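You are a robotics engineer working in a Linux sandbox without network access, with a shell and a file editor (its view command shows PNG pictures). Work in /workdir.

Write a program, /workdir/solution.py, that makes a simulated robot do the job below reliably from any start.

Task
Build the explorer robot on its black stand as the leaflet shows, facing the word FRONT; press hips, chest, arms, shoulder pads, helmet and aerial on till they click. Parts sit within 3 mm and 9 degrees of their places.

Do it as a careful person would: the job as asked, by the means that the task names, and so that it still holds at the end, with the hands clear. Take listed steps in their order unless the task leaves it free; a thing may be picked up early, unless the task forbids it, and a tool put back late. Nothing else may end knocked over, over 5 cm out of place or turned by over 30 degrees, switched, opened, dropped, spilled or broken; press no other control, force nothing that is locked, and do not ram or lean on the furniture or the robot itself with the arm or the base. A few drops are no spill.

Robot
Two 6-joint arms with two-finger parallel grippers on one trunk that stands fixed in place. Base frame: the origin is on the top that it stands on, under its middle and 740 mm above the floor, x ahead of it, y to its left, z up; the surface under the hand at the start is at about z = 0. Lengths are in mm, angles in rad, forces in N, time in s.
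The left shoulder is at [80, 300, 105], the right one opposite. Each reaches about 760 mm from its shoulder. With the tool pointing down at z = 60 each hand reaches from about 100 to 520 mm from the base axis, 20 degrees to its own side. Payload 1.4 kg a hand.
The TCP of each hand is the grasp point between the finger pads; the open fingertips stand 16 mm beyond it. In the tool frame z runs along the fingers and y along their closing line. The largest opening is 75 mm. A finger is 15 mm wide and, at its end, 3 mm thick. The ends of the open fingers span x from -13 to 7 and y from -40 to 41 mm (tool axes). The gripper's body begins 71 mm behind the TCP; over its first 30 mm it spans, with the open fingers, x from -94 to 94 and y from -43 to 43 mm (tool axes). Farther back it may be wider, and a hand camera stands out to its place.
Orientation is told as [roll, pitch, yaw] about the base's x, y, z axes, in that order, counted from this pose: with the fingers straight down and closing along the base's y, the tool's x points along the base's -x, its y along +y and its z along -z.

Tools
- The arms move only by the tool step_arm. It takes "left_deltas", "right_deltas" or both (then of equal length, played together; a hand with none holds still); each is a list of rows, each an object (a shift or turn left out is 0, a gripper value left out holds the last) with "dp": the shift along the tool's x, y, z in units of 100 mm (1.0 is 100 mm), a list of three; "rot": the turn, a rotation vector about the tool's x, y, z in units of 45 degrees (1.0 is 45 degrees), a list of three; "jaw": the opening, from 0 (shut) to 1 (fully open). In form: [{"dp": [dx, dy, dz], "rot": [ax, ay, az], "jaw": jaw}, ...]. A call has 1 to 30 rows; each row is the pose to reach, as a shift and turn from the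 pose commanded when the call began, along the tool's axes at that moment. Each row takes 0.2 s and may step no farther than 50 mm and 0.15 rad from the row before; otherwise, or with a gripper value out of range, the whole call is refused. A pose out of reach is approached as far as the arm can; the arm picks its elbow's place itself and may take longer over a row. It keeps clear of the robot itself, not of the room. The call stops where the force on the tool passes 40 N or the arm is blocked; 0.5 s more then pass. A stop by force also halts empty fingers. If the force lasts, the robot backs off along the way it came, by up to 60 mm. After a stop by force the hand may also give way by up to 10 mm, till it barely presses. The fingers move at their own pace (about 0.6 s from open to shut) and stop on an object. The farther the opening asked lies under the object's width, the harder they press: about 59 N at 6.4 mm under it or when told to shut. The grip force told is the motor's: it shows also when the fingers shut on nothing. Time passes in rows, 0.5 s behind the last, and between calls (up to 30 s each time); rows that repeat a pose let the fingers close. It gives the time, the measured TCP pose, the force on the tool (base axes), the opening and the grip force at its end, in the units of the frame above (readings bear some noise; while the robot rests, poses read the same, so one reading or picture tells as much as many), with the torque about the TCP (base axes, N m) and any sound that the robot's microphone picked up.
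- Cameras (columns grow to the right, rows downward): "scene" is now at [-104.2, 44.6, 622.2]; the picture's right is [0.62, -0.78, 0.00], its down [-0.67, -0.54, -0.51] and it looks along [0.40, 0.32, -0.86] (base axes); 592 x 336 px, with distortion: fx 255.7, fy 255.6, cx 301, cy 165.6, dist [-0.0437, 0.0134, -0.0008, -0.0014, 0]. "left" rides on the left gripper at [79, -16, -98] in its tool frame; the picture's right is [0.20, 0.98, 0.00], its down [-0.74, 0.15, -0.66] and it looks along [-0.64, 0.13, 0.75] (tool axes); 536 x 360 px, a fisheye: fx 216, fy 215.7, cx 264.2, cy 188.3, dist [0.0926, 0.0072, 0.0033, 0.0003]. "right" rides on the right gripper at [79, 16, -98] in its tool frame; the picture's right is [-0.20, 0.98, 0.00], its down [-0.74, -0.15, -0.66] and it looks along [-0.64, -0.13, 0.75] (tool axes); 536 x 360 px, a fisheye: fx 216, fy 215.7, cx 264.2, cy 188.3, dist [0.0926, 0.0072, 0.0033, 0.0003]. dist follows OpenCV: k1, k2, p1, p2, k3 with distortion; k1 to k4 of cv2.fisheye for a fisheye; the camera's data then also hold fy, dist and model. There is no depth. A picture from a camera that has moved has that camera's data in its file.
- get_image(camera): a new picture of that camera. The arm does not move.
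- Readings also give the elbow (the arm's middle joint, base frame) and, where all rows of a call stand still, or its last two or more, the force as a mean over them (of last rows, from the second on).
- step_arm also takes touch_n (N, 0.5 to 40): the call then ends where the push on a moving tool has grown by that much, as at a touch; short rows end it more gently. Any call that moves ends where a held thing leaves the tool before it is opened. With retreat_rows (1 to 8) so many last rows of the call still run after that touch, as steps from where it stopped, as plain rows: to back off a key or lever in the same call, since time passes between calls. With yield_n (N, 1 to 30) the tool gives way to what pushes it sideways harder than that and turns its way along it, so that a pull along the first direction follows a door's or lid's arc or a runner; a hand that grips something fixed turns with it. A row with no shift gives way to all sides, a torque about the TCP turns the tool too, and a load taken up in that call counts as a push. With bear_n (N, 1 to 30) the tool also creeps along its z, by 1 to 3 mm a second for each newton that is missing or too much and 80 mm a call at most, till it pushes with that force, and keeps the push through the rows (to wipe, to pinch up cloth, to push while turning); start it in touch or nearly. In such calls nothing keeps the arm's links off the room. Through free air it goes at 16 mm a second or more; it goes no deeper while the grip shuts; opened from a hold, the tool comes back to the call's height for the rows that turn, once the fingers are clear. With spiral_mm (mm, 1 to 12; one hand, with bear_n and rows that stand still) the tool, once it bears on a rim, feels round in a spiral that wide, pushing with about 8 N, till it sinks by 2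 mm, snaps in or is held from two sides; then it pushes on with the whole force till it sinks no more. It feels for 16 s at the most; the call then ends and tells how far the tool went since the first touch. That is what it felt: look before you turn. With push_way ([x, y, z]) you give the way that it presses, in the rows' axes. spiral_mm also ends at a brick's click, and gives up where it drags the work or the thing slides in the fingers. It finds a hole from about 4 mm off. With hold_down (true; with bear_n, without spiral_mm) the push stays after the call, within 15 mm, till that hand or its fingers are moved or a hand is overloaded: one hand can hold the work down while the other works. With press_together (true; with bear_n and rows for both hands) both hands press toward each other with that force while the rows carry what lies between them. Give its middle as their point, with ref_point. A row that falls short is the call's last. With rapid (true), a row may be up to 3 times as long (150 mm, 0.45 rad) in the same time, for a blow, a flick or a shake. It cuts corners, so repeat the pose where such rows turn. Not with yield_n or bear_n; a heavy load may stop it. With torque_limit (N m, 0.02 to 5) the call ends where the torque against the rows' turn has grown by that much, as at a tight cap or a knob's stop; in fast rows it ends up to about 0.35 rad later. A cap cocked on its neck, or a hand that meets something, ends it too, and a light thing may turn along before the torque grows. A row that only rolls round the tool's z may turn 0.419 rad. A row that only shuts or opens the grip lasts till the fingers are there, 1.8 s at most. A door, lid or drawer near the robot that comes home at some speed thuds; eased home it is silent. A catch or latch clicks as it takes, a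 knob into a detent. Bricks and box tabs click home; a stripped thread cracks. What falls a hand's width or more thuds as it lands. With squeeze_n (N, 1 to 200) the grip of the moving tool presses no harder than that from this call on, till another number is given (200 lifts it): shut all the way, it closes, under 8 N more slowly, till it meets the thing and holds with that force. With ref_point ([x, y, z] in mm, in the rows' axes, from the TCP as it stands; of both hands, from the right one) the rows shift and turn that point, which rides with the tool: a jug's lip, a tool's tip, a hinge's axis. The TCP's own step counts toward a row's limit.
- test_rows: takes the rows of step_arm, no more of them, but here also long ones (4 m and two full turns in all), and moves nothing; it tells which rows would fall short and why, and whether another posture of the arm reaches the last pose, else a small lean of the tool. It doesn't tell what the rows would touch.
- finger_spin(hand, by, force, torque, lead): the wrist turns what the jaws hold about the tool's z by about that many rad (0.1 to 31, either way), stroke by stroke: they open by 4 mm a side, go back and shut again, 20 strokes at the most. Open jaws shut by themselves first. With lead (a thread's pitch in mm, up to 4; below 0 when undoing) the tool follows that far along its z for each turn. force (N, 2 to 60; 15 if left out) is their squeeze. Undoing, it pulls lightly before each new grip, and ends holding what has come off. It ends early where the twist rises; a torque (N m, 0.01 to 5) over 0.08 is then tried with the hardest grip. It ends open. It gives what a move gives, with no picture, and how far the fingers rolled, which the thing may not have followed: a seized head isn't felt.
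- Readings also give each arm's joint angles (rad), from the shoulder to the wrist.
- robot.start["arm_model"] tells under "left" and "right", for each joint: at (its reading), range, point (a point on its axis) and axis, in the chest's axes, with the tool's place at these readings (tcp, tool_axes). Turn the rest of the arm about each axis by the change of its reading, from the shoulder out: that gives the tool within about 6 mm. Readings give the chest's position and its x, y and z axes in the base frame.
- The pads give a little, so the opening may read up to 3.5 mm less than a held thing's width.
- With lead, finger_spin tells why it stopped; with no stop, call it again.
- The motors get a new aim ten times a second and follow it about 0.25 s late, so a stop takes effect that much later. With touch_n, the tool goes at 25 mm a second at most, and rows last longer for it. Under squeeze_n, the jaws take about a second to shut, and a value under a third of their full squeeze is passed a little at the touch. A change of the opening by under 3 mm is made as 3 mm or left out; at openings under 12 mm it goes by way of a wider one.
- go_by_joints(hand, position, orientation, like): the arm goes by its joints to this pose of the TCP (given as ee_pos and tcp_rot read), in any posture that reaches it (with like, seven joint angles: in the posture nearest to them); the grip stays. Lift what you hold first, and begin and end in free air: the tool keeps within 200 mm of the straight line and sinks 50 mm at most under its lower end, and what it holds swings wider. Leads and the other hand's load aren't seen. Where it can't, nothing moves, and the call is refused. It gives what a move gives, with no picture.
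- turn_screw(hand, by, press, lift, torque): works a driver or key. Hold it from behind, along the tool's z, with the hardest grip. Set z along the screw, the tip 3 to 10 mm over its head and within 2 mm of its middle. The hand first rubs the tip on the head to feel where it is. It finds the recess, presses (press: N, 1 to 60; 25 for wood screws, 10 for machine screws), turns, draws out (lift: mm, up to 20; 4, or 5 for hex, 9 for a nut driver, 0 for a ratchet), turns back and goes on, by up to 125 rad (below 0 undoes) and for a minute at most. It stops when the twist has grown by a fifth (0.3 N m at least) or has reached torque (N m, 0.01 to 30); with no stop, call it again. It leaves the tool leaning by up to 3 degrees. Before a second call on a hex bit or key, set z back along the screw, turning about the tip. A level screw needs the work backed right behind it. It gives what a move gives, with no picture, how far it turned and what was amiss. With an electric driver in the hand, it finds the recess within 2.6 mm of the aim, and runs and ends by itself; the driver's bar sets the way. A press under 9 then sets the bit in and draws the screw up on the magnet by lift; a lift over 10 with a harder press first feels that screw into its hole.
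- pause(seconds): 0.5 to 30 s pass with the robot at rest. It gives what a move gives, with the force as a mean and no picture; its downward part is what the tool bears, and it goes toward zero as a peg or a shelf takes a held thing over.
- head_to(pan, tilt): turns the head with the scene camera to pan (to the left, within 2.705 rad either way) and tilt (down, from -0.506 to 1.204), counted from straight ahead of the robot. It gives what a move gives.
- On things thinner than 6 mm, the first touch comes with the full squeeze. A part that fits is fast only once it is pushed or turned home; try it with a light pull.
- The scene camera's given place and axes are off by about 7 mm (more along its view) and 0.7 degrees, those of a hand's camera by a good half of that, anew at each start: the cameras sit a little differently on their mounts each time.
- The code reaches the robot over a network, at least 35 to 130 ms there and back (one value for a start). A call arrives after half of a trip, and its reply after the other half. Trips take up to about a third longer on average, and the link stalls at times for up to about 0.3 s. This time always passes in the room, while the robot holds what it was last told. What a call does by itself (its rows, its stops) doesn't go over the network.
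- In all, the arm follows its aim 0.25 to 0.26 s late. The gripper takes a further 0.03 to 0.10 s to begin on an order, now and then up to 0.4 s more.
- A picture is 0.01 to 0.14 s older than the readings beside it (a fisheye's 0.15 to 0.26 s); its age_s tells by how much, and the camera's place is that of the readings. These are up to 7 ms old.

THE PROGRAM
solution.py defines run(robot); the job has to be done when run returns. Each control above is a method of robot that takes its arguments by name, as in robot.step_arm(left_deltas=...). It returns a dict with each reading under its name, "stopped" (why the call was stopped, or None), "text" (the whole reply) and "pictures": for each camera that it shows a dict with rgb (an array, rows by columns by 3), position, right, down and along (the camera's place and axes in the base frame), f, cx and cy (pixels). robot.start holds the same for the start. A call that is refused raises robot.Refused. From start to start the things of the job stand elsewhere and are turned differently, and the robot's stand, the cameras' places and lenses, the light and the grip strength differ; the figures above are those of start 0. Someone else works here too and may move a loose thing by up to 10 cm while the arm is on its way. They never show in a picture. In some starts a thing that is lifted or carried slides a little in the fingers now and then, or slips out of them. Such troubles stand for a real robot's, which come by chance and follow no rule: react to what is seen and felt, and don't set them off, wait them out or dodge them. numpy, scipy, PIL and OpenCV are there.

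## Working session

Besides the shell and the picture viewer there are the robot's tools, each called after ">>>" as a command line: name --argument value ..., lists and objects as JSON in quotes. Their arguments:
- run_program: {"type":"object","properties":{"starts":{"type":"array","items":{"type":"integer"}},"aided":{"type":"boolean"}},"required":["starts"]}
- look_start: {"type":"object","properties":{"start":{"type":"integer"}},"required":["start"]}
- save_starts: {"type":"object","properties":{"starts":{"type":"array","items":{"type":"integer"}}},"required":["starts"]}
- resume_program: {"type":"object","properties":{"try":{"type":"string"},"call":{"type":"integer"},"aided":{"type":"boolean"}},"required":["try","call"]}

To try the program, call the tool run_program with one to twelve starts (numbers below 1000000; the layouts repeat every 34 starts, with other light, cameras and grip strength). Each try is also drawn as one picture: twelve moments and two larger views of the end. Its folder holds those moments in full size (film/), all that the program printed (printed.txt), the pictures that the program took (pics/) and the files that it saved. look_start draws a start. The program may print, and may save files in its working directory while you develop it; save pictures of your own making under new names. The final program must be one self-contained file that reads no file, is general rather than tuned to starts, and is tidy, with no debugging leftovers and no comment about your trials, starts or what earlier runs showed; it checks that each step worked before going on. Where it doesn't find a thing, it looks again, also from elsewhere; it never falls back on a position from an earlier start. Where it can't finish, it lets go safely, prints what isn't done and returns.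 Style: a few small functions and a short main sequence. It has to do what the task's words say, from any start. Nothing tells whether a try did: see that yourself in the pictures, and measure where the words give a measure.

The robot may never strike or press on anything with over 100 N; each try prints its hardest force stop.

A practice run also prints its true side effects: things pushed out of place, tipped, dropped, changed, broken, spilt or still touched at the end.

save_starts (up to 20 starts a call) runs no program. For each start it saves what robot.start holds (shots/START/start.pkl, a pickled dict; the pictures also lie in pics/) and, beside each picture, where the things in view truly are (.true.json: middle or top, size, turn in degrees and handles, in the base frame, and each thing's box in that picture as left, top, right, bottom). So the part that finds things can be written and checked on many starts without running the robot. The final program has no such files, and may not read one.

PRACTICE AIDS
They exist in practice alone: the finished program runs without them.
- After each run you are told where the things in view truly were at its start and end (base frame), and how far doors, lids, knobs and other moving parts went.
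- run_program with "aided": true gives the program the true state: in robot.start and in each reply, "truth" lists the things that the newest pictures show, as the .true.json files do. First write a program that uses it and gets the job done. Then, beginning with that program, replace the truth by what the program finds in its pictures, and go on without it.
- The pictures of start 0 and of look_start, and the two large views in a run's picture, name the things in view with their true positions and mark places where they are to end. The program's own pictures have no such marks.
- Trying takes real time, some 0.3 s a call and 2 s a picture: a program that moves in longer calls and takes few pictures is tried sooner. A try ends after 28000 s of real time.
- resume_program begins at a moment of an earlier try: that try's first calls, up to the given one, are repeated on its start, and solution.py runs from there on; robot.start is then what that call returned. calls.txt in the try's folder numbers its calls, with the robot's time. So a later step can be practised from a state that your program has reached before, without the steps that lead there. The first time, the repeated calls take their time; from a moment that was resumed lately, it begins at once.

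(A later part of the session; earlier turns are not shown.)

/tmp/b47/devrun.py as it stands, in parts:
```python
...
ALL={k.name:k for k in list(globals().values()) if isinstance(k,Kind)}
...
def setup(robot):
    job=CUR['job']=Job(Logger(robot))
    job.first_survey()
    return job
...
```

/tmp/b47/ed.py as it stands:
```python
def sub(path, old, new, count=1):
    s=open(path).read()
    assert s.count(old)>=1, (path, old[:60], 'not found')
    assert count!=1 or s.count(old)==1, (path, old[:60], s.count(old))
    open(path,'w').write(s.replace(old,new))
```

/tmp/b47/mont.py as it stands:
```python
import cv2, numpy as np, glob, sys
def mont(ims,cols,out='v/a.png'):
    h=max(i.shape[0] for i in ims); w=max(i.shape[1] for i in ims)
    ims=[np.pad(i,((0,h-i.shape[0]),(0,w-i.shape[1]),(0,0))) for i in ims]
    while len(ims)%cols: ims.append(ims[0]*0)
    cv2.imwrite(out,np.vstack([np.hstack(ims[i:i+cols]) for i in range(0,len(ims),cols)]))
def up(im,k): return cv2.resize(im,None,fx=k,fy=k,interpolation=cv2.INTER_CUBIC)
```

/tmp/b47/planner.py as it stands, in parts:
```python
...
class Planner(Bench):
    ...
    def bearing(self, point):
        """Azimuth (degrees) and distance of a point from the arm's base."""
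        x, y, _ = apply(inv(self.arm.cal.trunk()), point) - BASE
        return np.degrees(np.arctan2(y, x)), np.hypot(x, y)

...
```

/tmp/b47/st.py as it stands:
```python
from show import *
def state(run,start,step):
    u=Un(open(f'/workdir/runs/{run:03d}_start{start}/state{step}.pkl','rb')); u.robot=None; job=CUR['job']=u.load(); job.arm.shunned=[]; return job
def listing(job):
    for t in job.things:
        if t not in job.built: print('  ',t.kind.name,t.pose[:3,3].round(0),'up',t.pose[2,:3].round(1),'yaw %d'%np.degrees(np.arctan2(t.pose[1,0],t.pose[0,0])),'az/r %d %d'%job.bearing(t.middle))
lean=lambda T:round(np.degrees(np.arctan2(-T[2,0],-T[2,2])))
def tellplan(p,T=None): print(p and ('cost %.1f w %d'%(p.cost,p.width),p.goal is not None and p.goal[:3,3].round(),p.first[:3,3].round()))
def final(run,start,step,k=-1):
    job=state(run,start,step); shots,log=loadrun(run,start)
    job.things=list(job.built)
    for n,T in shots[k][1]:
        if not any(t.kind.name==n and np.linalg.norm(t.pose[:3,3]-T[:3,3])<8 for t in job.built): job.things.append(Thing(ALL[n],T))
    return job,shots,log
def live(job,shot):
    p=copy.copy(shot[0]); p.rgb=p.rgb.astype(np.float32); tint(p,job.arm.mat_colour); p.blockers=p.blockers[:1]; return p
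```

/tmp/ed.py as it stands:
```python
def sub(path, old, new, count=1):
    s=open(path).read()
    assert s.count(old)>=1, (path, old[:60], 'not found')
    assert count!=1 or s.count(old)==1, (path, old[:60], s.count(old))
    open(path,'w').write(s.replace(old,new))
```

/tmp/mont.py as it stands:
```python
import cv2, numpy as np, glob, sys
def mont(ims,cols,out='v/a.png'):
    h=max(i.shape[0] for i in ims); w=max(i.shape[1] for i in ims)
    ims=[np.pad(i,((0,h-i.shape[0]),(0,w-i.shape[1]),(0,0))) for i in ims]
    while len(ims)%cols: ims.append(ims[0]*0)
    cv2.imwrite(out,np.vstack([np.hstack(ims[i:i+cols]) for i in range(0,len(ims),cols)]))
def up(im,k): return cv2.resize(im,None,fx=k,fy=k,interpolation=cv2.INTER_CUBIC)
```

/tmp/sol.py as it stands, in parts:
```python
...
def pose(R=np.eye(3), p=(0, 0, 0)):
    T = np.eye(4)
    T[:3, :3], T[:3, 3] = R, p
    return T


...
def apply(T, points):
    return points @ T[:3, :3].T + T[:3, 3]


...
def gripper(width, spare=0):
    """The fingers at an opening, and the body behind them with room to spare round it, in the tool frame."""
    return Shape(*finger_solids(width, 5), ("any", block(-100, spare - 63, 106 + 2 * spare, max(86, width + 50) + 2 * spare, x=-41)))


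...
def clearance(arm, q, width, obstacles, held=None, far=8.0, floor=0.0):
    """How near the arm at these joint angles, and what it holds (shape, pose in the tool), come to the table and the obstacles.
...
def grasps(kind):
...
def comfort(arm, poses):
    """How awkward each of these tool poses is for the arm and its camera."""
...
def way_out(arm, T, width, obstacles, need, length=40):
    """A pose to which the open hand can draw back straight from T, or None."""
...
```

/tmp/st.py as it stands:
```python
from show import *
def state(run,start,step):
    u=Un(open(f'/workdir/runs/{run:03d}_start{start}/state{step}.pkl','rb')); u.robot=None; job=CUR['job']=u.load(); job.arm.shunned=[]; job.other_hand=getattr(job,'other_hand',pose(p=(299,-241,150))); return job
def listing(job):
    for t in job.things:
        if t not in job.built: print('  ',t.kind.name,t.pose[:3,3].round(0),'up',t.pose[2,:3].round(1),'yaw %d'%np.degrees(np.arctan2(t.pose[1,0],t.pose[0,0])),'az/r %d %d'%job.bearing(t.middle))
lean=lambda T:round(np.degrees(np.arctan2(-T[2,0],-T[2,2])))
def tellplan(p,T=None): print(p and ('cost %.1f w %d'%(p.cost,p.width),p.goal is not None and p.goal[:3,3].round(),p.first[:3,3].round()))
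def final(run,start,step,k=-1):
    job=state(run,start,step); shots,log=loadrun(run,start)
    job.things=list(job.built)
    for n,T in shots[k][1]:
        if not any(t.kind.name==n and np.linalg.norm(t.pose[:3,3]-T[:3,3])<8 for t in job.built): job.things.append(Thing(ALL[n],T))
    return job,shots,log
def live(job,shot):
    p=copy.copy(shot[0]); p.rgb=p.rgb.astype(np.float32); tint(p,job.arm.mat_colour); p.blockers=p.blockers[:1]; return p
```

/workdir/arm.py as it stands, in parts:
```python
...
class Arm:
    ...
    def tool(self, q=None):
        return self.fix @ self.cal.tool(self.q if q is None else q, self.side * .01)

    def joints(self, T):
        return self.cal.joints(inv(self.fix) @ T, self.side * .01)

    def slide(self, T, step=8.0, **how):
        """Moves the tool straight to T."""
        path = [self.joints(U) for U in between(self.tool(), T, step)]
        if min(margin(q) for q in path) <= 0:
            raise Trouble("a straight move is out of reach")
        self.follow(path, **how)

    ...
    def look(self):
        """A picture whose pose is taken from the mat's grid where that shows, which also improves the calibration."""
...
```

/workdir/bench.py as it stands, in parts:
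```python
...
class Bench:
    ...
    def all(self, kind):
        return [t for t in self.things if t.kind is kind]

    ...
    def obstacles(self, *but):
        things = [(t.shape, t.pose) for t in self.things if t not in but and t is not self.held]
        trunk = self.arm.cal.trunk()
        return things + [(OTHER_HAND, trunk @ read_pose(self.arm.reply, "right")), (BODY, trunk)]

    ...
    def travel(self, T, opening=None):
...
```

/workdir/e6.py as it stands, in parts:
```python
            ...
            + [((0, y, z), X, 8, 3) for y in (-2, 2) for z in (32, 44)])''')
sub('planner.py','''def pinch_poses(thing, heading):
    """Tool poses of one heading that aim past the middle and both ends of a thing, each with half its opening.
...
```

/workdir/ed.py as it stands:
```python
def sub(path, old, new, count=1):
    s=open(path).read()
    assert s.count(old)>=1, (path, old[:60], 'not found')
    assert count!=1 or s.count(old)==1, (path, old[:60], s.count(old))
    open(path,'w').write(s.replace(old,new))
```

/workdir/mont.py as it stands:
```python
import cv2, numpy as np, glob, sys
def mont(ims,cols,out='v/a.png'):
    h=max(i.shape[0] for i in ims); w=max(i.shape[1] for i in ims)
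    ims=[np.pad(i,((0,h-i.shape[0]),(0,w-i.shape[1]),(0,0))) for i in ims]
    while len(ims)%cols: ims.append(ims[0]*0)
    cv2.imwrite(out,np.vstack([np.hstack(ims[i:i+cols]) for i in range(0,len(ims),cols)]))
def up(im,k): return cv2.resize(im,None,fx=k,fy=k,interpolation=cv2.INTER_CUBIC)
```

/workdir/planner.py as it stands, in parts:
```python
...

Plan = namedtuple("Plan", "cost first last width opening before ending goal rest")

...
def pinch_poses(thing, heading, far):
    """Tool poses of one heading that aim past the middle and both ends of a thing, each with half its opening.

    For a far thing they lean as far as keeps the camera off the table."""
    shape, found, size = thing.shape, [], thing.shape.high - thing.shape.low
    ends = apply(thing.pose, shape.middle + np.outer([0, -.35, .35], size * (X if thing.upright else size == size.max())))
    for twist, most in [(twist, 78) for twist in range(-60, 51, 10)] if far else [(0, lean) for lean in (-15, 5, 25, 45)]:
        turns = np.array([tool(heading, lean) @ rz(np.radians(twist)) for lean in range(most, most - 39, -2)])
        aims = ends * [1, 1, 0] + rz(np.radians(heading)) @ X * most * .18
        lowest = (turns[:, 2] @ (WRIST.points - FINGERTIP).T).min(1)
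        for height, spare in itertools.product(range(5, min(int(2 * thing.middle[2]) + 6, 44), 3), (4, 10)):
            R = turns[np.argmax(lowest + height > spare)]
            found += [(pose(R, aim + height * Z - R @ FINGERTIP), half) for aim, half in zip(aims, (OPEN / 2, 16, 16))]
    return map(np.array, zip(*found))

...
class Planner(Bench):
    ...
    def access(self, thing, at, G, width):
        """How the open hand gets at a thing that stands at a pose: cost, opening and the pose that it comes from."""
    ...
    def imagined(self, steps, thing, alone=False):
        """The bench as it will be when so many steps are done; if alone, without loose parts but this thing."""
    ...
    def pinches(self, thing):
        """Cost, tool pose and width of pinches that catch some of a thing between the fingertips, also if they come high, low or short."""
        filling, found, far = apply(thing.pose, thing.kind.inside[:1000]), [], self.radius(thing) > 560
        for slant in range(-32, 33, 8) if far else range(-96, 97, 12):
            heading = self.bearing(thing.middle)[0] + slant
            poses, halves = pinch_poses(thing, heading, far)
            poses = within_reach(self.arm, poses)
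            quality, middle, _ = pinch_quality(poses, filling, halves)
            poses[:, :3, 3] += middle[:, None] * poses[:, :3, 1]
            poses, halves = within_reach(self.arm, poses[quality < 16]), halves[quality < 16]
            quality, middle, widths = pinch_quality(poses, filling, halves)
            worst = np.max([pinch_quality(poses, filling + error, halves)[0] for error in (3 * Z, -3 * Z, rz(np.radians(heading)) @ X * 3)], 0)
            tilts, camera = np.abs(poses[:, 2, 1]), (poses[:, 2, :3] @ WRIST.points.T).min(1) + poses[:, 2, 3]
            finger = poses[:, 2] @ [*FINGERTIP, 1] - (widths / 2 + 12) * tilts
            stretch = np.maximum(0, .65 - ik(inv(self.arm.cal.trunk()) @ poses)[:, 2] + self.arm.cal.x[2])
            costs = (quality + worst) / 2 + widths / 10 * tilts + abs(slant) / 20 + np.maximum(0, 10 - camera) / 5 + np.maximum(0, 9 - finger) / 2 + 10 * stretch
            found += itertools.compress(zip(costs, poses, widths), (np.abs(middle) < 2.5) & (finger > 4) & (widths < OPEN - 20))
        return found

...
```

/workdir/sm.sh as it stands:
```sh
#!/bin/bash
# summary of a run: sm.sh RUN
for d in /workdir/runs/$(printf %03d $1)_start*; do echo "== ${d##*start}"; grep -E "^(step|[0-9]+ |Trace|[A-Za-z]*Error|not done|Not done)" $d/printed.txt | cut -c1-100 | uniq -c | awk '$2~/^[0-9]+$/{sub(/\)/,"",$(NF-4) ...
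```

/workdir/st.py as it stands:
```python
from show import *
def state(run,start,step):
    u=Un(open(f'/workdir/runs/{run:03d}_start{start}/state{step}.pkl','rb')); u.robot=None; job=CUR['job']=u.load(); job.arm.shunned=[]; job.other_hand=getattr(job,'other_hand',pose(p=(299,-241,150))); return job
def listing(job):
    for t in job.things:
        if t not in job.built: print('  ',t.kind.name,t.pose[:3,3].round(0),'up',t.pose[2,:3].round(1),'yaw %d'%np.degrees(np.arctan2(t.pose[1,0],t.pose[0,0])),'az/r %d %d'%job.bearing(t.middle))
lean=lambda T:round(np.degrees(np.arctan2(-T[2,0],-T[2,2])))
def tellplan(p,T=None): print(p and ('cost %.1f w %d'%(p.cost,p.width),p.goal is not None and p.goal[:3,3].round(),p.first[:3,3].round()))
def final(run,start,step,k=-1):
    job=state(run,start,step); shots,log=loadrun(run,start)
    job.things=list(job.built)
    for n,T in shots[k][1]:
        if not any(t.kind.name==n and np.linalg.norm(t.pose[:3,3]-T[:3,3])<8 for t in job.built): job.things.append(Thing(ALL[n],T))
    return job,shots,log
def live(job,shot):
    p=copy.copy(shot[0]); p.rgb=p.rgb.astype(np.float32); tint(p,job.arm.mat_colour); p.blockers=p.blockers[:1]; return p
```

View /workdir/v/a.png

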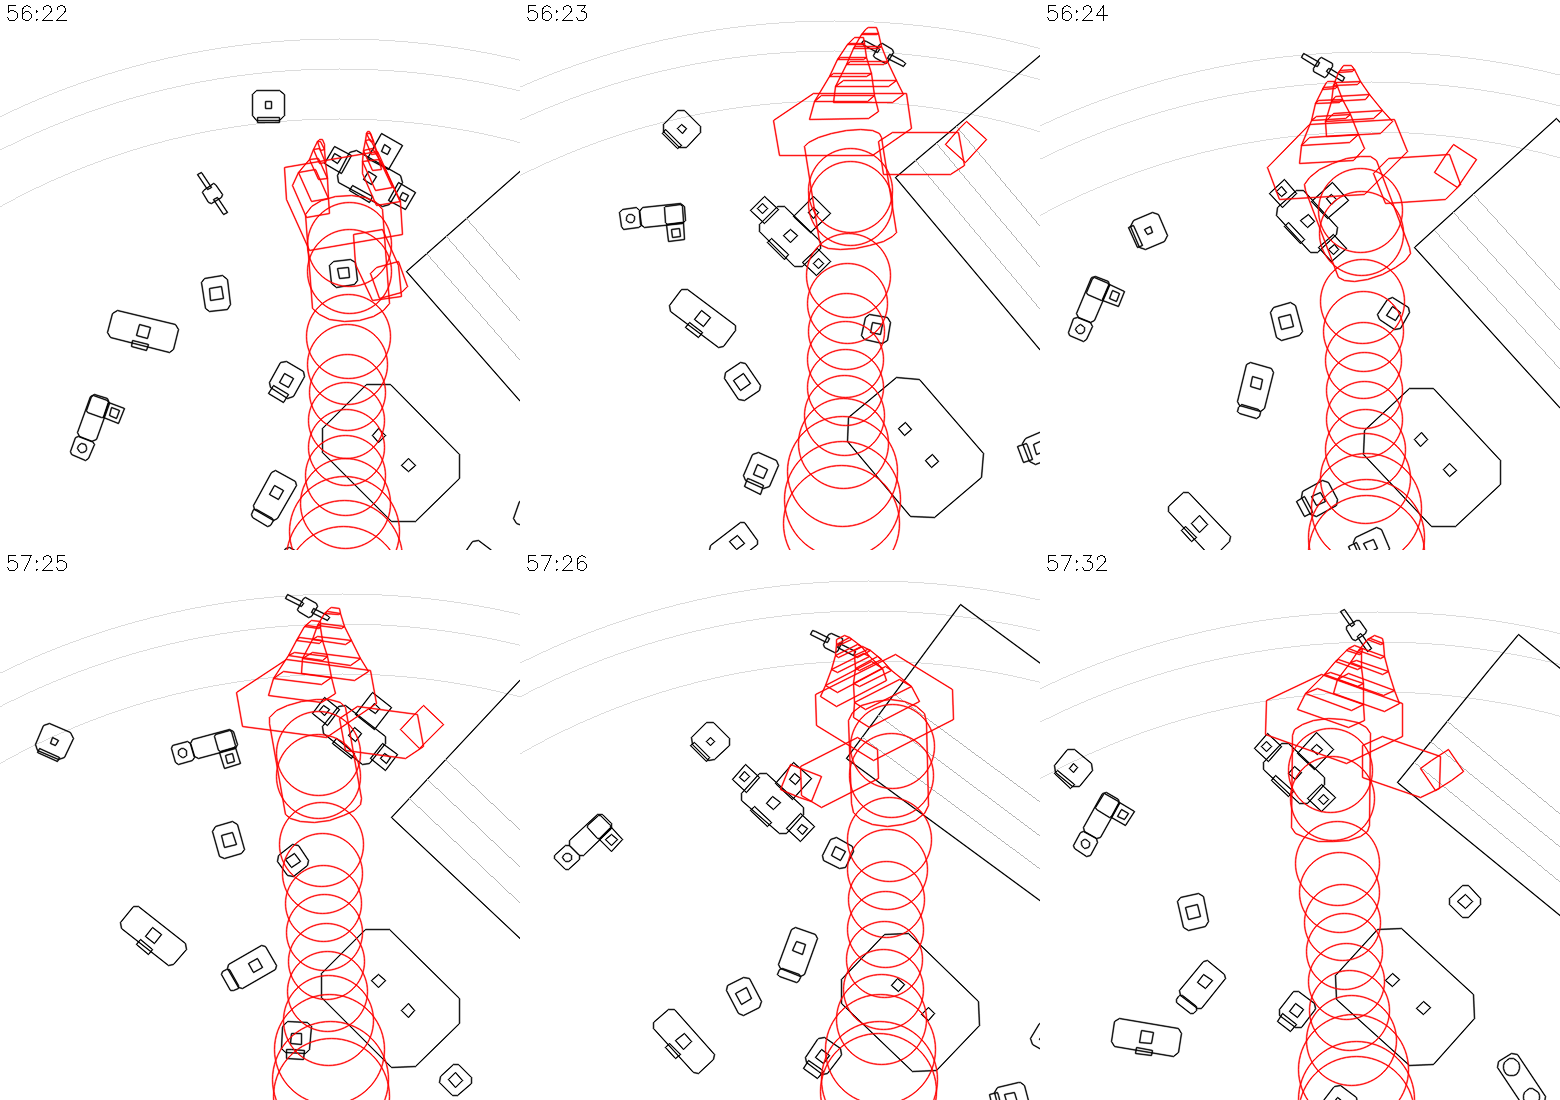

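```bash
cd /workdir && cp planner.py /tmp/planner_057.py && python3 - <<'E'
from ed import sub
sub('planner.py','for twist in range(-60, 51, 10)]','for twist in range(-110, 111, 10)]')
sub('planner.py','lowest = (turns[:, 2] @ (WRIST.points - FINGERTIP).T).min(1)','lowest = (turns[:, 2] @ (HOUSING - FINGERTIP).T).min(1)')
sub('planner.py','(poses[:, 2, :3] @ WRIST.points.T).min(1)','(poses[:, 2, :3] @ HOUSING.T).min(1)')
sub('planner.py','Plan = namedtuple','HOUSING = np.vstack([WRIST.points, gripper(20).points[-8:]])\nPlan = namedtuple')
sub('planner.py','range(-32, 33, 8) if far','range(-56, 33, 8) if far')
E
cat > t106.py <<'E'
"""why a far part cannot be pinched: t106.py RUN:start kind step"""
from st import *
run,start=map(int,sys.argv[1].split(':')); job=state(run,start,0); kind=ALL[sys.argv[2]]; step=int(sys.argv[3])
t=job.all(kind)[0]; job=job.imagined(step,t); arm=job.arm
t0=time.time(); found=sorted(job.pinches(t),key=lambda o:o[0]); print(sys.argv[1],'az %d r %d'%job.bearing(t.middle),len(found),'pinches %.1f s'%(time.time()-t0))
names=[x.kind.name for x in job.things]+['hand','body']; n=0
alone=job.imagined(step,t,True)
for cost,T,w in found:
    q=arm.joints(T)
    if clearance(arm,q,w+20,alone.obstacles(),far=2.1,floor=0)<2: continue
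    gaps=[(n,float(round(clearance(arm,q,w+20,[o],far=12,floor=30),1))) for o,n in zip(job.obstacles(),names)]
    print('%.1f'%cost,'w %.0f'%w,'q',q.round(2),'tip',apply(inv(t.pose)@T,FINGERTIP).round(0),'tilt %.2f'%T[2,1],'floor %.1f'%clearance(arm,q,w+20,[],far=20),[g for g in gaps if g[1]<10],way_out(arm,T,w+20,alone.obstacles(),2) is not None)
    n+=1
    if n>=int(sys.argv[4]): break
E
for s in 57:26 56:23 56:24 57:25 57:32; do python3 t106.py $s aerial 6 5; done; python3 t106.py 56:22 chest 6 5; grep -h "pinch" runs/05[1-6]*/printed.txt | cut -c1-150
```

```text
57:26 az 1 r 716 710 pinches 1.1 s
30.6 w 6 q [-0.11  1.29  0.49  0.47  0.92 -1.53] tip [15. -0. 17.] tilt 0.73 floor 2.6 [('leaflet', 2.2), ('aerial', 5.7), ('helmet', -2.2)] True
nan w -150 q [nan nan nan nan nan nan] tip [ 60. -24.  23.] tilt 0.68 floor 20.0 [] False
nan w -150 q [nan nan nan nan nan nan] tip [ 60. -24.  22.] tilt 0.65 floor 20.0 [] False
nan w -150 q [nan nan nan nan nan nan] tip [ 60. -25.  24.] tilt 0.65 floor 20.0 [] False
56:23 az 1 r 748 257 pinches 0.8 s
nan w -150 q [nan nan nan nan nan nan] tip [ 56. -29.  24.] tilt 0.68 floor 20.0 [] False
nan w -150 q [nan nan nan nan nan nan] tip [ 56. -29.  24.] tilt 0.65 floor 20.0 [] False
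nan w -150 q [nan nan nan nan nan nan] tip [ 61. -22.  23.] tilt 0.68 floor 20.0 [] False
nan w -150 q [nan nan nan nan nan nan] tip [ 60. -22.  22.] tilt 0.65 floor 20.0 [] False
nan w -150 q [nan nan nan nan nan nan] tip [ 61. -23.  24.] tilt 0.65 floor 20.0 [] False
56:24 az 4 r 764 155 pinches 0.8 s
13.0 w 4 q [ 0.02  1.36  0.58 -0.    1.7  -1.2 ] tip [19.  3. 22.] tilt 0.88 floor 3.0 [('aerial', 6.2), ('chest', -13.5)] True
13.8 w 6 q [-0.06  1.35  0.59  0.04  1.37 -1.33] tip [17.  8. 19.] tilt 0.87 floor 3.2 [('aerial', 6.8), ('chest', -14.8)] True
14.2 w 6 q [-0.02  1.36  0.53  0.12  1.53 -1.27] tip [17.  3. 20.] tilt 0.86 floor 4.7 [('aerial', 7.5), ('chest', -11.7)] True
14.4 w 6 q [-0.1   1.34  0.59  0.07  1.2  -1.41] tip [18.  6. 19.] tilt 0.87 floor 3.9 [('aerial', 6.5), ('chest', -14.7)] True
15.1 w 6 q [-0.02  1.36  0.57  0.04  1.53 -1.27] tip [17.  6. 19.] tilt 0.87 floor 3.9 [('aerial', 6.9), ('chest', -14.2)] True
57:25 az 1 r 766 134 pinches 0.7 s
14.0 w 6 q [-0.01  1.35  0.58  0.05  1.34 -1.32] tip [18.  6. 19.] tilt 0.87 floor 4.0 [('aerial', 6.8), ('right arm', -6.9), ('chest', -18.4)] True
14.7 w 6 q [ 0.03  1.36  0.57  0.05  1.51 -1.25] tip [17.  5. 20.] tilt 0.87 floor 4.3 [('aerial', 6.9), ('right arm', -7.3), ('chest', -17.6)] True
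16.8 w 8 q [0.04 1.38 0.49 0.15 2.04 1.25] tip [19.  1. 20.] tilt -0.80 floor 4.4 [('leaflet', 8.6), ('aerial', 6.3), ('chest', -17.8)] True
17.0 w 5 q [-0.01  1.35  0.53  0.25  1.85  1.9 ] tip [17.  1. 21.] tilt -0.85 floor 7.2 [('aerial', 6.3), ('chest', -18.1)] True
17.1 w 10 q [-0.03  1.37  0.5   0.11  1.72  0.93] tip [19.  2. 20.] tilt -0.71 floor 4.1 [('aerial', 3.3), ('chest', -18.5)] True
57:32 az 0 r 759 870 pinches 1.1 s
21.5 w 8 q [-0.06  1.37  0.49  0.4   0.97 -1.88] tip [17.  0. 19.] tilt 0.88 floor 3.9 [('leaflet', 7.5), ('aerial', 4.9), ('chest', 1.6)] True
21.8 w 7 q [-0.06  1.37  0.5   0.35  0.96 -1.68] tip [16.  1. 19.] tilt 0.89 floor 3.8 [('leaflet', 3.0), ('aerial', 5.2), ('chest', -7.4)] True
nan w -150 q [nan nan nan nan nan nan] tip [ 64. -18.   4.] tilt 0.13 floor 20.0 [] False
nan w -150 q [nan nan nan nan nan nan] tip [ 64. -18.   4.] tilt 0.12 floor 20.0 [] False
nan w -150 q [nan nan nan nan nan nan] tip [ 64. -17.   7.] tilt 0.13 floor 20.0 [] False
56:22 az -3 r 650 253 pinches 1.1 s
nan w -150 q [nan nan nan nan nan nan] tip [-40. -46.  31.] tilt -0.72 floor 20.0 [] False
nan w -150 q [nan nan nan nan nan nan] tip [-41. -52.  38.] tilt -0.78 floor 20.0 [] False
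nan w -150 q [nan nan nan nan nan nan] tip [-39. -50.  32.] tilt -0.85 floor 20.0 [] False
nan w -150 q [nan nan nan nan nan nan] tip [-38. -49.  31.] tilt -0.82 floor 20.0 [] False
nan w -150 q [nan nan nan nan nan nan] tip [-39. -52.  33.] tilt -0.87 floor 20.0 [] False
  pinch helmet 12.15 tilt -0.3 tip z 30.71 16.44 0.9 by 70.0 miss [2.68 2.7  5.65]
  pinch helmet 14.31 tilt -0.44 tip z 31.81 16.77 0.3 by 126.0 miss [ 4.48 -0.37  3.81]
  pinch helmet 17.39 tilt -0.58 tip z 23.48 28.82 34.2 by 126.0 miss [ 1.25 -0.05 -2.49]
  pinch aerial 10.0 tilt -0.57 tip z 15.62 5.75 5.5 by 126.0 miss [ 2.12 -0.68  3.02]
  pinch aerial 8.45 tilt -0.43 tip z 18.95 6.22 3.4 by 126.0 miss [-1.69 -0.23 -2.23]
  pinch aerial 7.87 tilt -0.0 tip z 11.0 16.75 15.6 by 126.0 miss [1.69 1.38 1.18]
  pinch aerial 8.12 tilt 0.0 tip z 11.0 16.03 15.9 by 126.0 miss [0.65 1.26 1.27]
  pinch helmet 0.26 tilt 0.0 tip z 11.0 37.05 37.2 by 126.0 miss [0.69 2.65 2.66]
  pinch helmet 7.2 tilt -0.14 tip z 14.0 37.88 32.2 by 126.0 miss [ 1.4  -1.23  3.8 ]
  pinch helmet 2.25 tilt 0.0 tip z 8.0 32.57 32.3 by 70.0 miss [-1.64  0.78 -1.07]
  pinch aerial 16.46 tilt -0.15 tip z 25.82 5.56 0.0 by 126.0 miss [-0.29  1.53  2.14]
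  pinch aerial 15.26 tilt -0.58 tip z 16.0 5.06 0.0 by 126.0 miss [ 0.72 -0.33 -0.51]
  pinch aerial 19.28 tilt -0.58 tip z 16.12 4.52 0.0 by 126.0 miss [ 0.34  1.48 -0.01]
  pinch aerial 17.81 tilt -0.15 tip z 25.86 5.71 0.0 by 126.0 miss [1.32 0.09 4.62]
  pinch aerial 20.09 tilt -0.58 tip z 16.24 4.41 0.0 by 126.0 miss [-0.02 -0.58  2.64]
  pinch aerial 19.68 tilt -0.15 tip z 25.87 5.86 0.0 by 126.0 miss [ -5.46   1.43 -11.79]
  pinch aerial 19.92 tilt -0.58 tip z 17.29 4.73 0.0 by 126.0 miss [0.7  1.28 3.08]
  pinch aerial 23.85 tilt -0.58 tip z 17.29 4.72 0.0 by 126.0 miss [-2.98 -3.01 -7.3 ]
  pinch helmet 16.66 tilt -0.59 tip z 22.76 31.85 32.5 by 126.0 miss [ 0.61 -0.07  2.59]
  pinch helmet 16.88 tilt -0.58 tip z 24.37 28.79 0.0 by 126.0 miss [ 4.81  1.6  13.64]
  pinch helmet 20.33 tilt -0.58 tip z 23.89 27.42 11.0 by 126.0 miss [ 6.07  0.79 14.95]
  pinch helmet 19.59 tilt -0.6 tip z 28.19 21.94 5.8 by 126.0 miss [ 4.03  3.9  10.86]
  pinch helmet 1.71 tilt 0.0 tip z 8.0 37.65 38.1 by 126.0 miss [ 0.13 -0.05  2.57]
  pinch helmet 7.73 tilt -0.0 tip z 11.0 31.858246 32.3 by 112.0 miss [ 2.89  0.43 -0.04]
  pinch aerial 6.85 tilt 0.66 tip z 19.53 4.161377 3.8 by 126.0 miss [0.74 0.13 0.89]
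  pinch aerial 5.73 tilt -0.71 tip z 19.86 5.8613167 0.0 by 126.0 miss [ 5.42  0.49 14.51]
  pinch aerial 2.73 tilt 0.64 tip z 17.52 3.7921143 3.8 by 126.0 miss [1.68 0.03 1.57]
  pinch helmet 16.0 tilt -0.59 tip z 27.09 26.677109 22.6 by 126.0 miss [0.67 0.15 4.7 ]
  pinch helmet 17.49 tilt -0.59 tip z 23.34 30.579857 11.0 by 126.0 miss [ 1.14 -0.4   0.26]
  pinch aerial 6.58 tilt 0.66 tip z 19.47 4.242981 3.4 by 126.0 miss [1.31 2.41 5.87]
  pinch helmet 2.87 tilt 0.0 tip z 8.0 36.878853 38.4 by 126.0 miss [-0.33 -1.36 -1.73]
  pinch aerial 5.58 tilt 0.64 tip z 14.19 3.767273 3.6 by 112.0 miss [ 1.18 -0.06  5.94]
  pinch chest 17.29 tilt 0.0 tip z 38.0 37.45436 33.1 by 56.0 miss [4.13 0.17 0.77]
  pinch aerial 5.76 tilt -0.14 tip z 16.84 5.1503906 3.5 by 126.0 miss [-2.44  0.36 -0.83]
  pinch helmet 9.62 tilt -0.14 tip z 14.04 33.026093 33.3 by 126.0 miss [ 1.29 -0.13  6.48]
  pinch aerial 5.38 tilt -0.71 tip z 17.81 5.8324165 5.0 by 126.0 miss [-1.68  1.75  0.05]
  pinch aerial 10.94 tilt 0.13 tip z 10.53 17.000458 16.8 by 126.0 miss [1.72 0.28 0.72]
  pinch shin 5.65 tilt -0.0 tip z 17.0 37.290146 39.5 by 126.0 miss [-0.82  0.4  -1.32]
  pinch aerial 22.81 tilt 0.0 tip z 23.0 4.975464 0.0 by 126.0 miss [-3.46 -0.48 -7.35]
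  pinch aerial 17.19 tilt -0.44 tip z 21.7 4.8684387 0.0 by 56.0 miss [ 3.55  0.11 17.47]
  pinch aerial 19.22 tilt -0.44 tip z 21.7 4.866516 0.8 by 56.0 miss [ 0.6  -1.18  4.42]
  pinch aerial 17.15 tilt -0.29 tip z 22.26 5.0249023 0.0 by 56.0 miss [0.06 1.15 1.11]
  pinch aerial 14.98 tilt 0.0 tip z 20.0 7.7764893 0.0 by 126.0 miss [-1.52  0.22 -6.83]
  pinch aerial 15.06 tilt -0.58 tip z 22.27 4.6110535 5.3 by 56.0 miss [-1.48 -0.87 -5.62]
  pinch aerial 7.12 tilt -0.27 tip z 13.45 5.790344 3.8 by 126.0 miss [ 1.14  0.31 -1.54]
  pinch helmet 15.87 tilt -0.59 tip z 22.93 28.44106 25.2 by 56.0 miss [2.68 0.25 2.73]
  pinch helmet 6.22 tilt 0.14 tip z 10.89 36.73993 38.9 by 126.0 miss [ 0.27  1.71 -0.25]
  pinch helmet 4.87 tilt 0.13 tip z 10.73 31.497597 33.0 by 126.0 miss [-1.44  1.49  0.1 ]
```

```bash
cd /workdir && sed -i 's/found=sorted(job.pinches(t),key/found=sorted([o for o in job.pinches(t) if o[0]<99],key/' t106.py top.py && for s in 57:26 56:23 56:24 57:25 57:32; do python3 t106.py $s aerial 6 5; done; python3 t106.py 56:22 chest 6 5
```

```text
57:26 az 1 r 716 707 pinches 1.1 s
30.6 w 6 q [-0.11  1.29  0.49  0.47  0.92 -1.53] tip [15. -0. 17.] tilt 0.73 floor 2.6 [('leaflet', 2.2), ('aerial', 5.7), ('helmet', -2.2)] True
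56:23 az 1 r 748 252 pinches 0.8 s
56:24 az 4 r 764 145 pinches 1.1 s
13.0 w 4 q [ 0.02  1.36  0.58 -0.    1.7  -1.2 ] tip [19.  3. 22.] tilt 0.88 floor 3.0 [('aerial', 6.2), ('chest', -13.5)] True
13.8 w 6 q [-0.06  1.35  0.59  0.04  1.37 -1.33] tip [17.  8. 19.] tilt 0.87 floor 3.2 [('aerial', 6.8), ('chest', -14.8)] True
14.2 w 6 q [-0.02  1.36  0.53  0.12  1.53 -1.27] tip [17.  3. 20.] tilt 0.86 floor 4.7 [('aerial', 7.5), ('chest', -11.7)] True
14.4 w 6 q [-0.1   1.34  0.59  0.07  1.2  -1.41] tip [18.  6. 19.] tilt 0.87 floor 3.9 [('aerial', 6.5), ('chest', -14.7)] True
15.1 w 6 q [-0.02  1.36  0.57  0.04  1.53 -1.27] tip [17.  6. 19.] tilt 0.87 floor 3.9 [('aerial', 6.9), ('chest', -14.2)] True
57:25 az 1 r 766 128 pinches 0.7 s
14.0 w 6 q [-0.01  1.35  0.58  0.05  1.34 -1.32] tip [18.  6. 19.] tilt 0.87 floor 4.0 [('aerial', 6.8), ('right arm', -6.9), ('chest', -18.4)] True
14.7 w 6 q [ 0.03  1.36  0.57  0.05  1.51 -1.25] tip [17.  5. 20.] tilt 0.87 floor 4.3 [('aerial', 6.9), ('right arm', -7.3), ('chest', -17.6)] True
16.8 w 8 q [0.04 1.38 0.49 0.15 2.04 1.25] tip [19.  1. 20.] tilt -0.80 floor 4.4 [('leaflet', 8.6), ('aerial', 6.3), ('chest', -17.8)] True
17.0 w 5 q [-0.01  1.35  0.53  0.25  1.85  1.9 ] tip [17.  1. 21.] tilt -0.85 floor 7.2 [('aerial', 6.3), ('chest', -18.1)] True
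17.1 w 10 q [-0.03  1.37  0.5   0.11  1.72  0.93] tip [19.  2. 20.] tilt -0.71 floor 4.1 [('aerial', 3.3), ('chest', -18.5)] True
57:32 az 0 r 759 469 pinches 0.9 s
21.5 w 8 q [-0.06  1.37  0.49  0.4   0.97 -1.88] tip [17.  0. 19.] tilt 0.88 floor 3.9 [('leaflet', 7.5), ('aerial', 4.9), ('chest', 1.6)] True
21.8 w 7 q [-0.06  1.37  0.5   0.35  0.96 -1.68] tip [16.  1. 19.] tilt 0.89 floor 3.8 [('leaflet', 3.0), ('aerial', 5.2), ('chest', -7.4)] True
56:22 az -3 r 650 204 pinches 1.1 s
28.0 w -150 q [-0.24  1.2   0.48  0.99  0.61 -1.56] tip [-40. -44.  38.] tilt 0.43 floor 6.4 [] True
28.5 w -150 q [-0.21  1.21  0.49  0.94  0.62 -1.52] tip [-32. -33.  35.] tilt 0.43 floor 2.9 [] True
31.8 w -150 q [-0.22  1.2   0.49  0.79  0.7  -0.63] tip [-30. -35.  39.] tilt -0.15 floor 12.9 [('waist', -1.3)] True
34.4 w -150 q [-0.18  1.21  0.49  0.83  0.77 -0.81] tip [-25. -29.  26.] tilt 0.00 floor 7.9 [('waist', -7.9)] True
35.7 w -150 q [-0.23  1.26  0.38  0.99  0.8  -0.92] tip [-45. -58.  14.] tilt 0.00 floor 7.1 [('waist', -4.1)] True
```

```bash
cd /workdir && cat > t108.py <<'E'
"""why a part cannot be grasped: t108.py RUN:start kind step"""
from st import *
run,start=map(int,sys.argv[1].split(':')); job=state(run,start,0); kind=ALL[sys.argv[2]]; step=int(sys.argv[3])
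t=job.all(kind)[0]; job=job.imagined(step,t); arm=job.arm
names=[x.kind.name for x in job.things]+['hand','body']; n=0
holds=[(g,S@g.G) for g in grasps(kind) for S in kind.spins]
c=comfort(arm,np.array([t.pose@G for g,G in holds]))+[g.drawback/2 for g,G in holds]
for k in np.argsort(c):
    g,G=holds[k]
    if c[k]==np.inf: break
    if not g.fits: continue
    T=t.pose@G; q=arm.joints(T); w=min(g.width+10,75)
    gaps=[(n,float(round(clearance(arm,q,w,[o],far=12,floor=30),1))) for o,n in zip(job.obstacles(),names)]
    print('%.1f'%c[k],'w %.0f'%g.width,'q',q.round(2),'at',G[:3,3].round(0),'lean',lean(T),'floor %.1f'%clearance(arm,q,w,[],far=20),[g for g in gaps if g[1]<10],job.access(t,t.pose,G,g.width) is not None)
    n+=1
    if n>=int(sys.argv[4]): break
E
python3 t108.py 56:22 chest 6 14; tail -8 /tmp/dry/56:22.txt; ls runs | head -20; cat exp.py
```

```text
   10 move left arm [424. 473.] up [0. 0. 1.] cost 1.2 w 35 lean 28 28
   12 shoulder pad cost 10.9 w 28 lean 40 at [ 2. -0. 18.] rel 0 yaw 45
   17 aerial cost 9.4 w 16 lean 44 at [ 2. -0. 17.] rel 0 yaw 45
     flag turn 0 rel -150 cost 4.2 [ 1. -1. 79.]

real	0m31.770s
user	0m31.198s
sys	0m0.223s
002_start1
003_start0
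004_start0
005_start0
006_start1
007_start0
007_start1
007_start2
007_start3
007_start4
007_start5
007_start6
007_start7
008_start0
009_start0
010_start0
011_start0
012_start0
012_start2
013_start0
from devrun import *
def tell(job,tag,names=('hip','arm')):
    r=job.arm.reply; log=job.arm.robot.log; heard=' '.join(x[2].get('heard') or '' for x in log[CUR.get('told',0):]).split(); CUR['told']=len(log)
    F=np.array(r['left_wrist_force'])@rz(np.radians(-135)); Tq=np.array(r['left_ft_torque'])@rz(np.radians(-135))
    print(tag,'F',np.round(F,0),'T%.2f,%.2f'%tuple(Tq[:2]),'z%.1f'%r['left_ee_pos'][2],' '.join(heard).upper(),' '.join('%s[%d %d]t%d'%(t['name'].split()[-1][0],*t['foot_top_z'],t['tilt']) for t in r.get('truth',[]) if any(k in t['name'] for k in names) and t['foot_top_z'][0]>50))
def begin(robot,run,step,call,opening):
    job=resume(robot,run,step,call); arm=job.arm; arm.snaps=arm.pops=0; arm.shunned=[]; arm.read(robot.start); arm.opening=opening; arm.take_over(); arm.snaps=arm.pops=0
    return job,arm
FX=rz(np.radians(-135))@X
FY=np.cross(Z,FX)
def wrench(arm,base,point,F,M):
    R=arm.cal.trunk()[:3,:3]
    arm.send([base+jac(arm.q,point).T@np.r_[F@R,M@R]/STIFFNESS]*2)
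```

```bash
cd /workdir && ./sm.sh 57 | head -20; tail -3 runs/057_start26/calls.txt; cat > solution.py <<'E'
import sys; sys.path.insert(0,'/workdir')
from exp import *
def run(robot):
    job=setup(robot); arm=job.arm
    L=job.all(LEAFLET)[0].pose
    def tr(tag):
        r=robot.get_image(camera='scene')
        print(tag,np.round(arm.reply['left_wrist_force'],1),apply(inv(L)@arm.tool(),FINGERTIP).round(),[(t['centre'],t['yaw'],t['tilt']) for t in r.get('truth',[]) if t['name']=='leaflet'])
    def at(y):
        R=tool(-15,40); return pose(R,apply(L,np.array([-185,y,22.]))-R@FINGERTIP)
    job.travel(at(-115),0); job.look(); tr('before')
    for y in (-95,-85,-78,-70,-60):
        try: arm.slide(at(y),4,touch_n=14)
        except Trouble as e: print('stop',e); tr(y); break
        tr(y)
    arm.slide(at(-115)); tr('after'); job.look()
    print(' '*1500)
E
```

```text
== 19
0:26 
== 25
0:26 
== 26
0:26 
== 27
0:26 
== 28
0:26 
== 29
0:26 
== 30
0:26 
== 31
0:26 
== 32
0:26 
== 33
0:26 
24 25.1 s get_image
25 27.5 s step_arm
26 27.6 s get_image
```

>>> run_program --starts '[26]' --aided true

```text
start 26: the program crashed; ended at 60 s after 29 calls; force stops 0; side effects: none; picture: runs/058_start26/film.png
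truly, at the start (base frame, mm): purple boot middle [478.0, 363.0, 8.0], turned -111.0 degrees; white shin middle [375.0, 340.0, 22.0], turned -126.0 degrees; grey thigh middle [579.0, 320.0, 18.0], turned -119.0 degrees; purple boot middle [255.0, 226.0, 8.0], turned -131.0 degrees; white shin middle [330.0, 153.0, 22.0], turned -168.0 degrees; grey thigh middle [391.0, 115.0, 18.0], turned -120.0 degrees; black waist middle [438.0, 417.0, 8.0], turned -153.0 degrees; blue air tank middle [342.0, 38.0, 23.0], turned -143.0 degrees; blue air tank middle [188.0, 33.0, 23.0], turned -151.0 degrees; grey backpack middle [265.0, 93.0, 11.0], turned -111.0 degrees; flag middle [236.0, -78.0, 47.0], turned -135.0 degrees; yellow lantern middle [202.0, -21.0, 33.0], turned -135.0 degrees; white hip block middle [393.0, 478.0, 25.0], turned -140.0 degrees; purple chest middle [638.0, 376.0, 29.0], turned -133.0 degrees; white arm middle [589.0, 568.0, 38.0], turned -137.0 degrees; white arm middle [128.0, 70.0, 38.0], turned -99.0 degrees
truly, at the end (base frame, mm): purple boot middle [478.0, 363.0, 8.0], turned -111.0 degrees; white shin middle [375.0, 340.0, 22.0], turned -126.0 degrees; grey thigh middle [579.0, 320.0, 18.0], turned -119.0 degrees; purple boot middle [255.0, 226.0, 8.0], turned -131.0 degrees; white shin middle [330.0, 153.0, 22.0], turned -168.0 degrees; grey thigh middle [391.0, 115.0, 18.0], turned -120.0 degrees; black waist middle [438.0, 417.0, 8.0], turned -153.0 degrees; blue air tank middle [342.0, 38.0, 23.0], turned -143.0 degrees; blue air tank middle [188.0, 33.0, 23.0], turned -151.0 degrees; grey backpack middle [265.0, 93.0, 11.0], turned -111.0 degrees; flag middle [236.0, -78.0, 47.0], turned -135.0 degrees; yellow lantern middle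 [202.0, -21.0, 33.0], turned -135.0 degrees; purple chest middle [638.0, 376.0, 29.0], turned -133.0 degrees; white arm middle [128.0, 70.0, 38.0], turned -99.0 degrees; orange shoulder pad middle [220.0, 344.0, 8.0], turned -108.0 degrees; orange shoulder pad middle [116.0, 221.0, 8.0], turned -113.0 degrees
found 23 missing [] []
before [ 0.1 -0.2  0.2] [-185. -111.   22.] []
Traceback (most recent call last):
  File "solution.py", line 13, in run
    try: arm.slide(at(y),4,touch_n=14)
         ~~~~~~~~~^^^^^^^^^^^^^^^^^^^^
  File "/workdir/arm.py", line 103, in slide
    self.follow(path, **how)
    ~~~~~~~~~~~^^^^^^^^^^^^^
TypeError: Arm.follow() got an unexpected keyword argument 'touch_n'
```

```bash
cd /workdir && python3 - <<'E'
from ed import sub
sub('solution.py',"try: arm.slide(at(y),4,touch_n=14)","try: arm.slide(at(y),3)")
sub('solution.py',"        tr(y)\n","        tr(y)\n        if np.linalg.norm(arm.reply['left_wrist_force'])>16: break\n")
sub('solution.py',"(-95,-85,-78,-70,-60)","(-95,-90,-85,-80,-75,-70,-60,-50)")
E
```

```text
(no output)
```

>>> run_program --starts '[26]' --aided true

```text
start 26: the program ran to its end; ended at 80 s after 48 calls; force stops 0; side effects: none; picture: runs/059_start26/film.png
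truly, at the start (base frame, mm): purple boot middle [478.0, 363.0, 8.0], turned -111.0 degrees; white shin middle [375.0, 340.0, 22.0], turned -126.0 degrees; grey thigh middle [579.0, 320.0, 18.0], turned -119.0 degrees; purple boot middle [255.0, 226.0, 8.0], turned -131.0 degrees; white shin middle [330.0, 153.0, 22.0], turned -168.0 degrees; grey thigh middle [391.0, 115.0, 18.0], turned -120.0 degrees; black waist middle [438.0, 417.0, 8.0], turned -153.0 degrees; blue air tank middle [342.0, 38.0, 23.0], turned -143.0 degrees; blue air tank middle [188.0, 33.0, 23.0], turned -151.0 degrees; grey backpack middle [265.0, 93.0, 11.0], turned -111.0 degrees; flag middle [236.0, -78.0, 47.0], turned -135.0 degrees; yellow lantern middle [202.0, -21.0, 33.0], turned -135.0 degrees; white hip block middle [393.0, 478.0, 25.0], turned -140.0 degrees; purple chest middle [638.0, 376.0, 29.0], turned -133.0 degrees; white arm middle [589.0, 568.0, 38.0], turned -137.0 degrees; white arm middle [128.0, 70.0, 38.0], turned -99.0 degrees
truly, at the end (base frame, mm): purple boot middle [478.0, 363.0, 8.0], turned -111.0 degrees; white shin middle [375.0, 340.0, 22.0], turned -126.0 degrees; grey thigh middle [579.0, 320.0, 18.0], turned -119.0 degrees; purple boot middle [255.0, 226.0, 8.0], turned -131.0 degrees; white shin middle [330.0, 153.0, 22.0], turned -168.0 degrees; grey thigh middle [391.0, 115.0, 18.0], turned -120.0 degrees; black waist middle [438.0, 417.0, 8.0], turned -153.0 degrees; blue air tank middle [342.0, 38.0, 23.0], turned -143.0 degrees; blue air tank middle [188.0, 33.0, 23.0], turned -151.0 degrees; grey backpack middle [265.0, 93.0, 11.0], turned -111.0 degrees; flag middle [236.0, -78.0, 47.0], turned -135.0 degrees; yellow lantern middle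 [202.0, -21.0, 33.0], turned -135.0 degrees; purple chest middle [638.0, 376.0, 29.0], turned -133.0 degrees; white arm middle [128.0, 70.0, 38.0], turned -99.0 degrees; orange shoulder pad middle [220.0, 344.0, 8.0], turned -108.0 degrees; orange shoulder pad middle [116.0, 221.0, 8.0], turned -113.0 degrees
found 23 missing [] []
before [ 0.3 -0.2  0.3] [-184. -111.   21.] []
-95 [-3.1 -0.6 -0.4] [-189.  -97.   23.] []
-90 [-3.4  1.  -1.1] [-186.  -92.   23.] []
-85 [-3.5  0.3  0.8] [-187.  -88.   24.] []
-80 [-4.9  0.6  1.1] [-189.  -83.   26.] []
-75 [-4.   1.2  0.8] [-191.  -76.   29.] []
-70 [-3.6  1.8  1.8] [-192.  -72.   30.] []
-60 [-3.7  1.4  1.5] [-193.  -63.   32.] []
-50 [-4.1  1.3  1.5] [-195.  -52.   34.] []
after [ 1.5 -0.5 -0.4] [-182. -115.   18.] []
```

```bash
cd /workdir && ls runs/059_start26/pics | grep png | tail -14; python3 - <<'E'
from mont import *
import glob,cv2
fs=sorted(glob.glob('runs/059_start26/pics/*_left.png'))[-2:]; sc=sorted(glob.glob('runs/059_start26/pics/*_scene.png'))
ims=[cv2.resize(cv2.imread(f),(804,540)) for f in fs]+[cv2.resize(cv2.imread(f)[0:200,220:520],(804,540),interpolation=cv2.INTER_CUBIC) for f in (sc[1],sc[-2])]
mont(ims,2)
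E
```

```text
028_left.png
030_left.png
033_left.png
034_scene.png
036_scene.png
038_scene.png
040_scene.png
042_scene.png
044_scene.png
046_scene.png
048_scene.png
050_scene.png
052_scene.png
053_left.png
```

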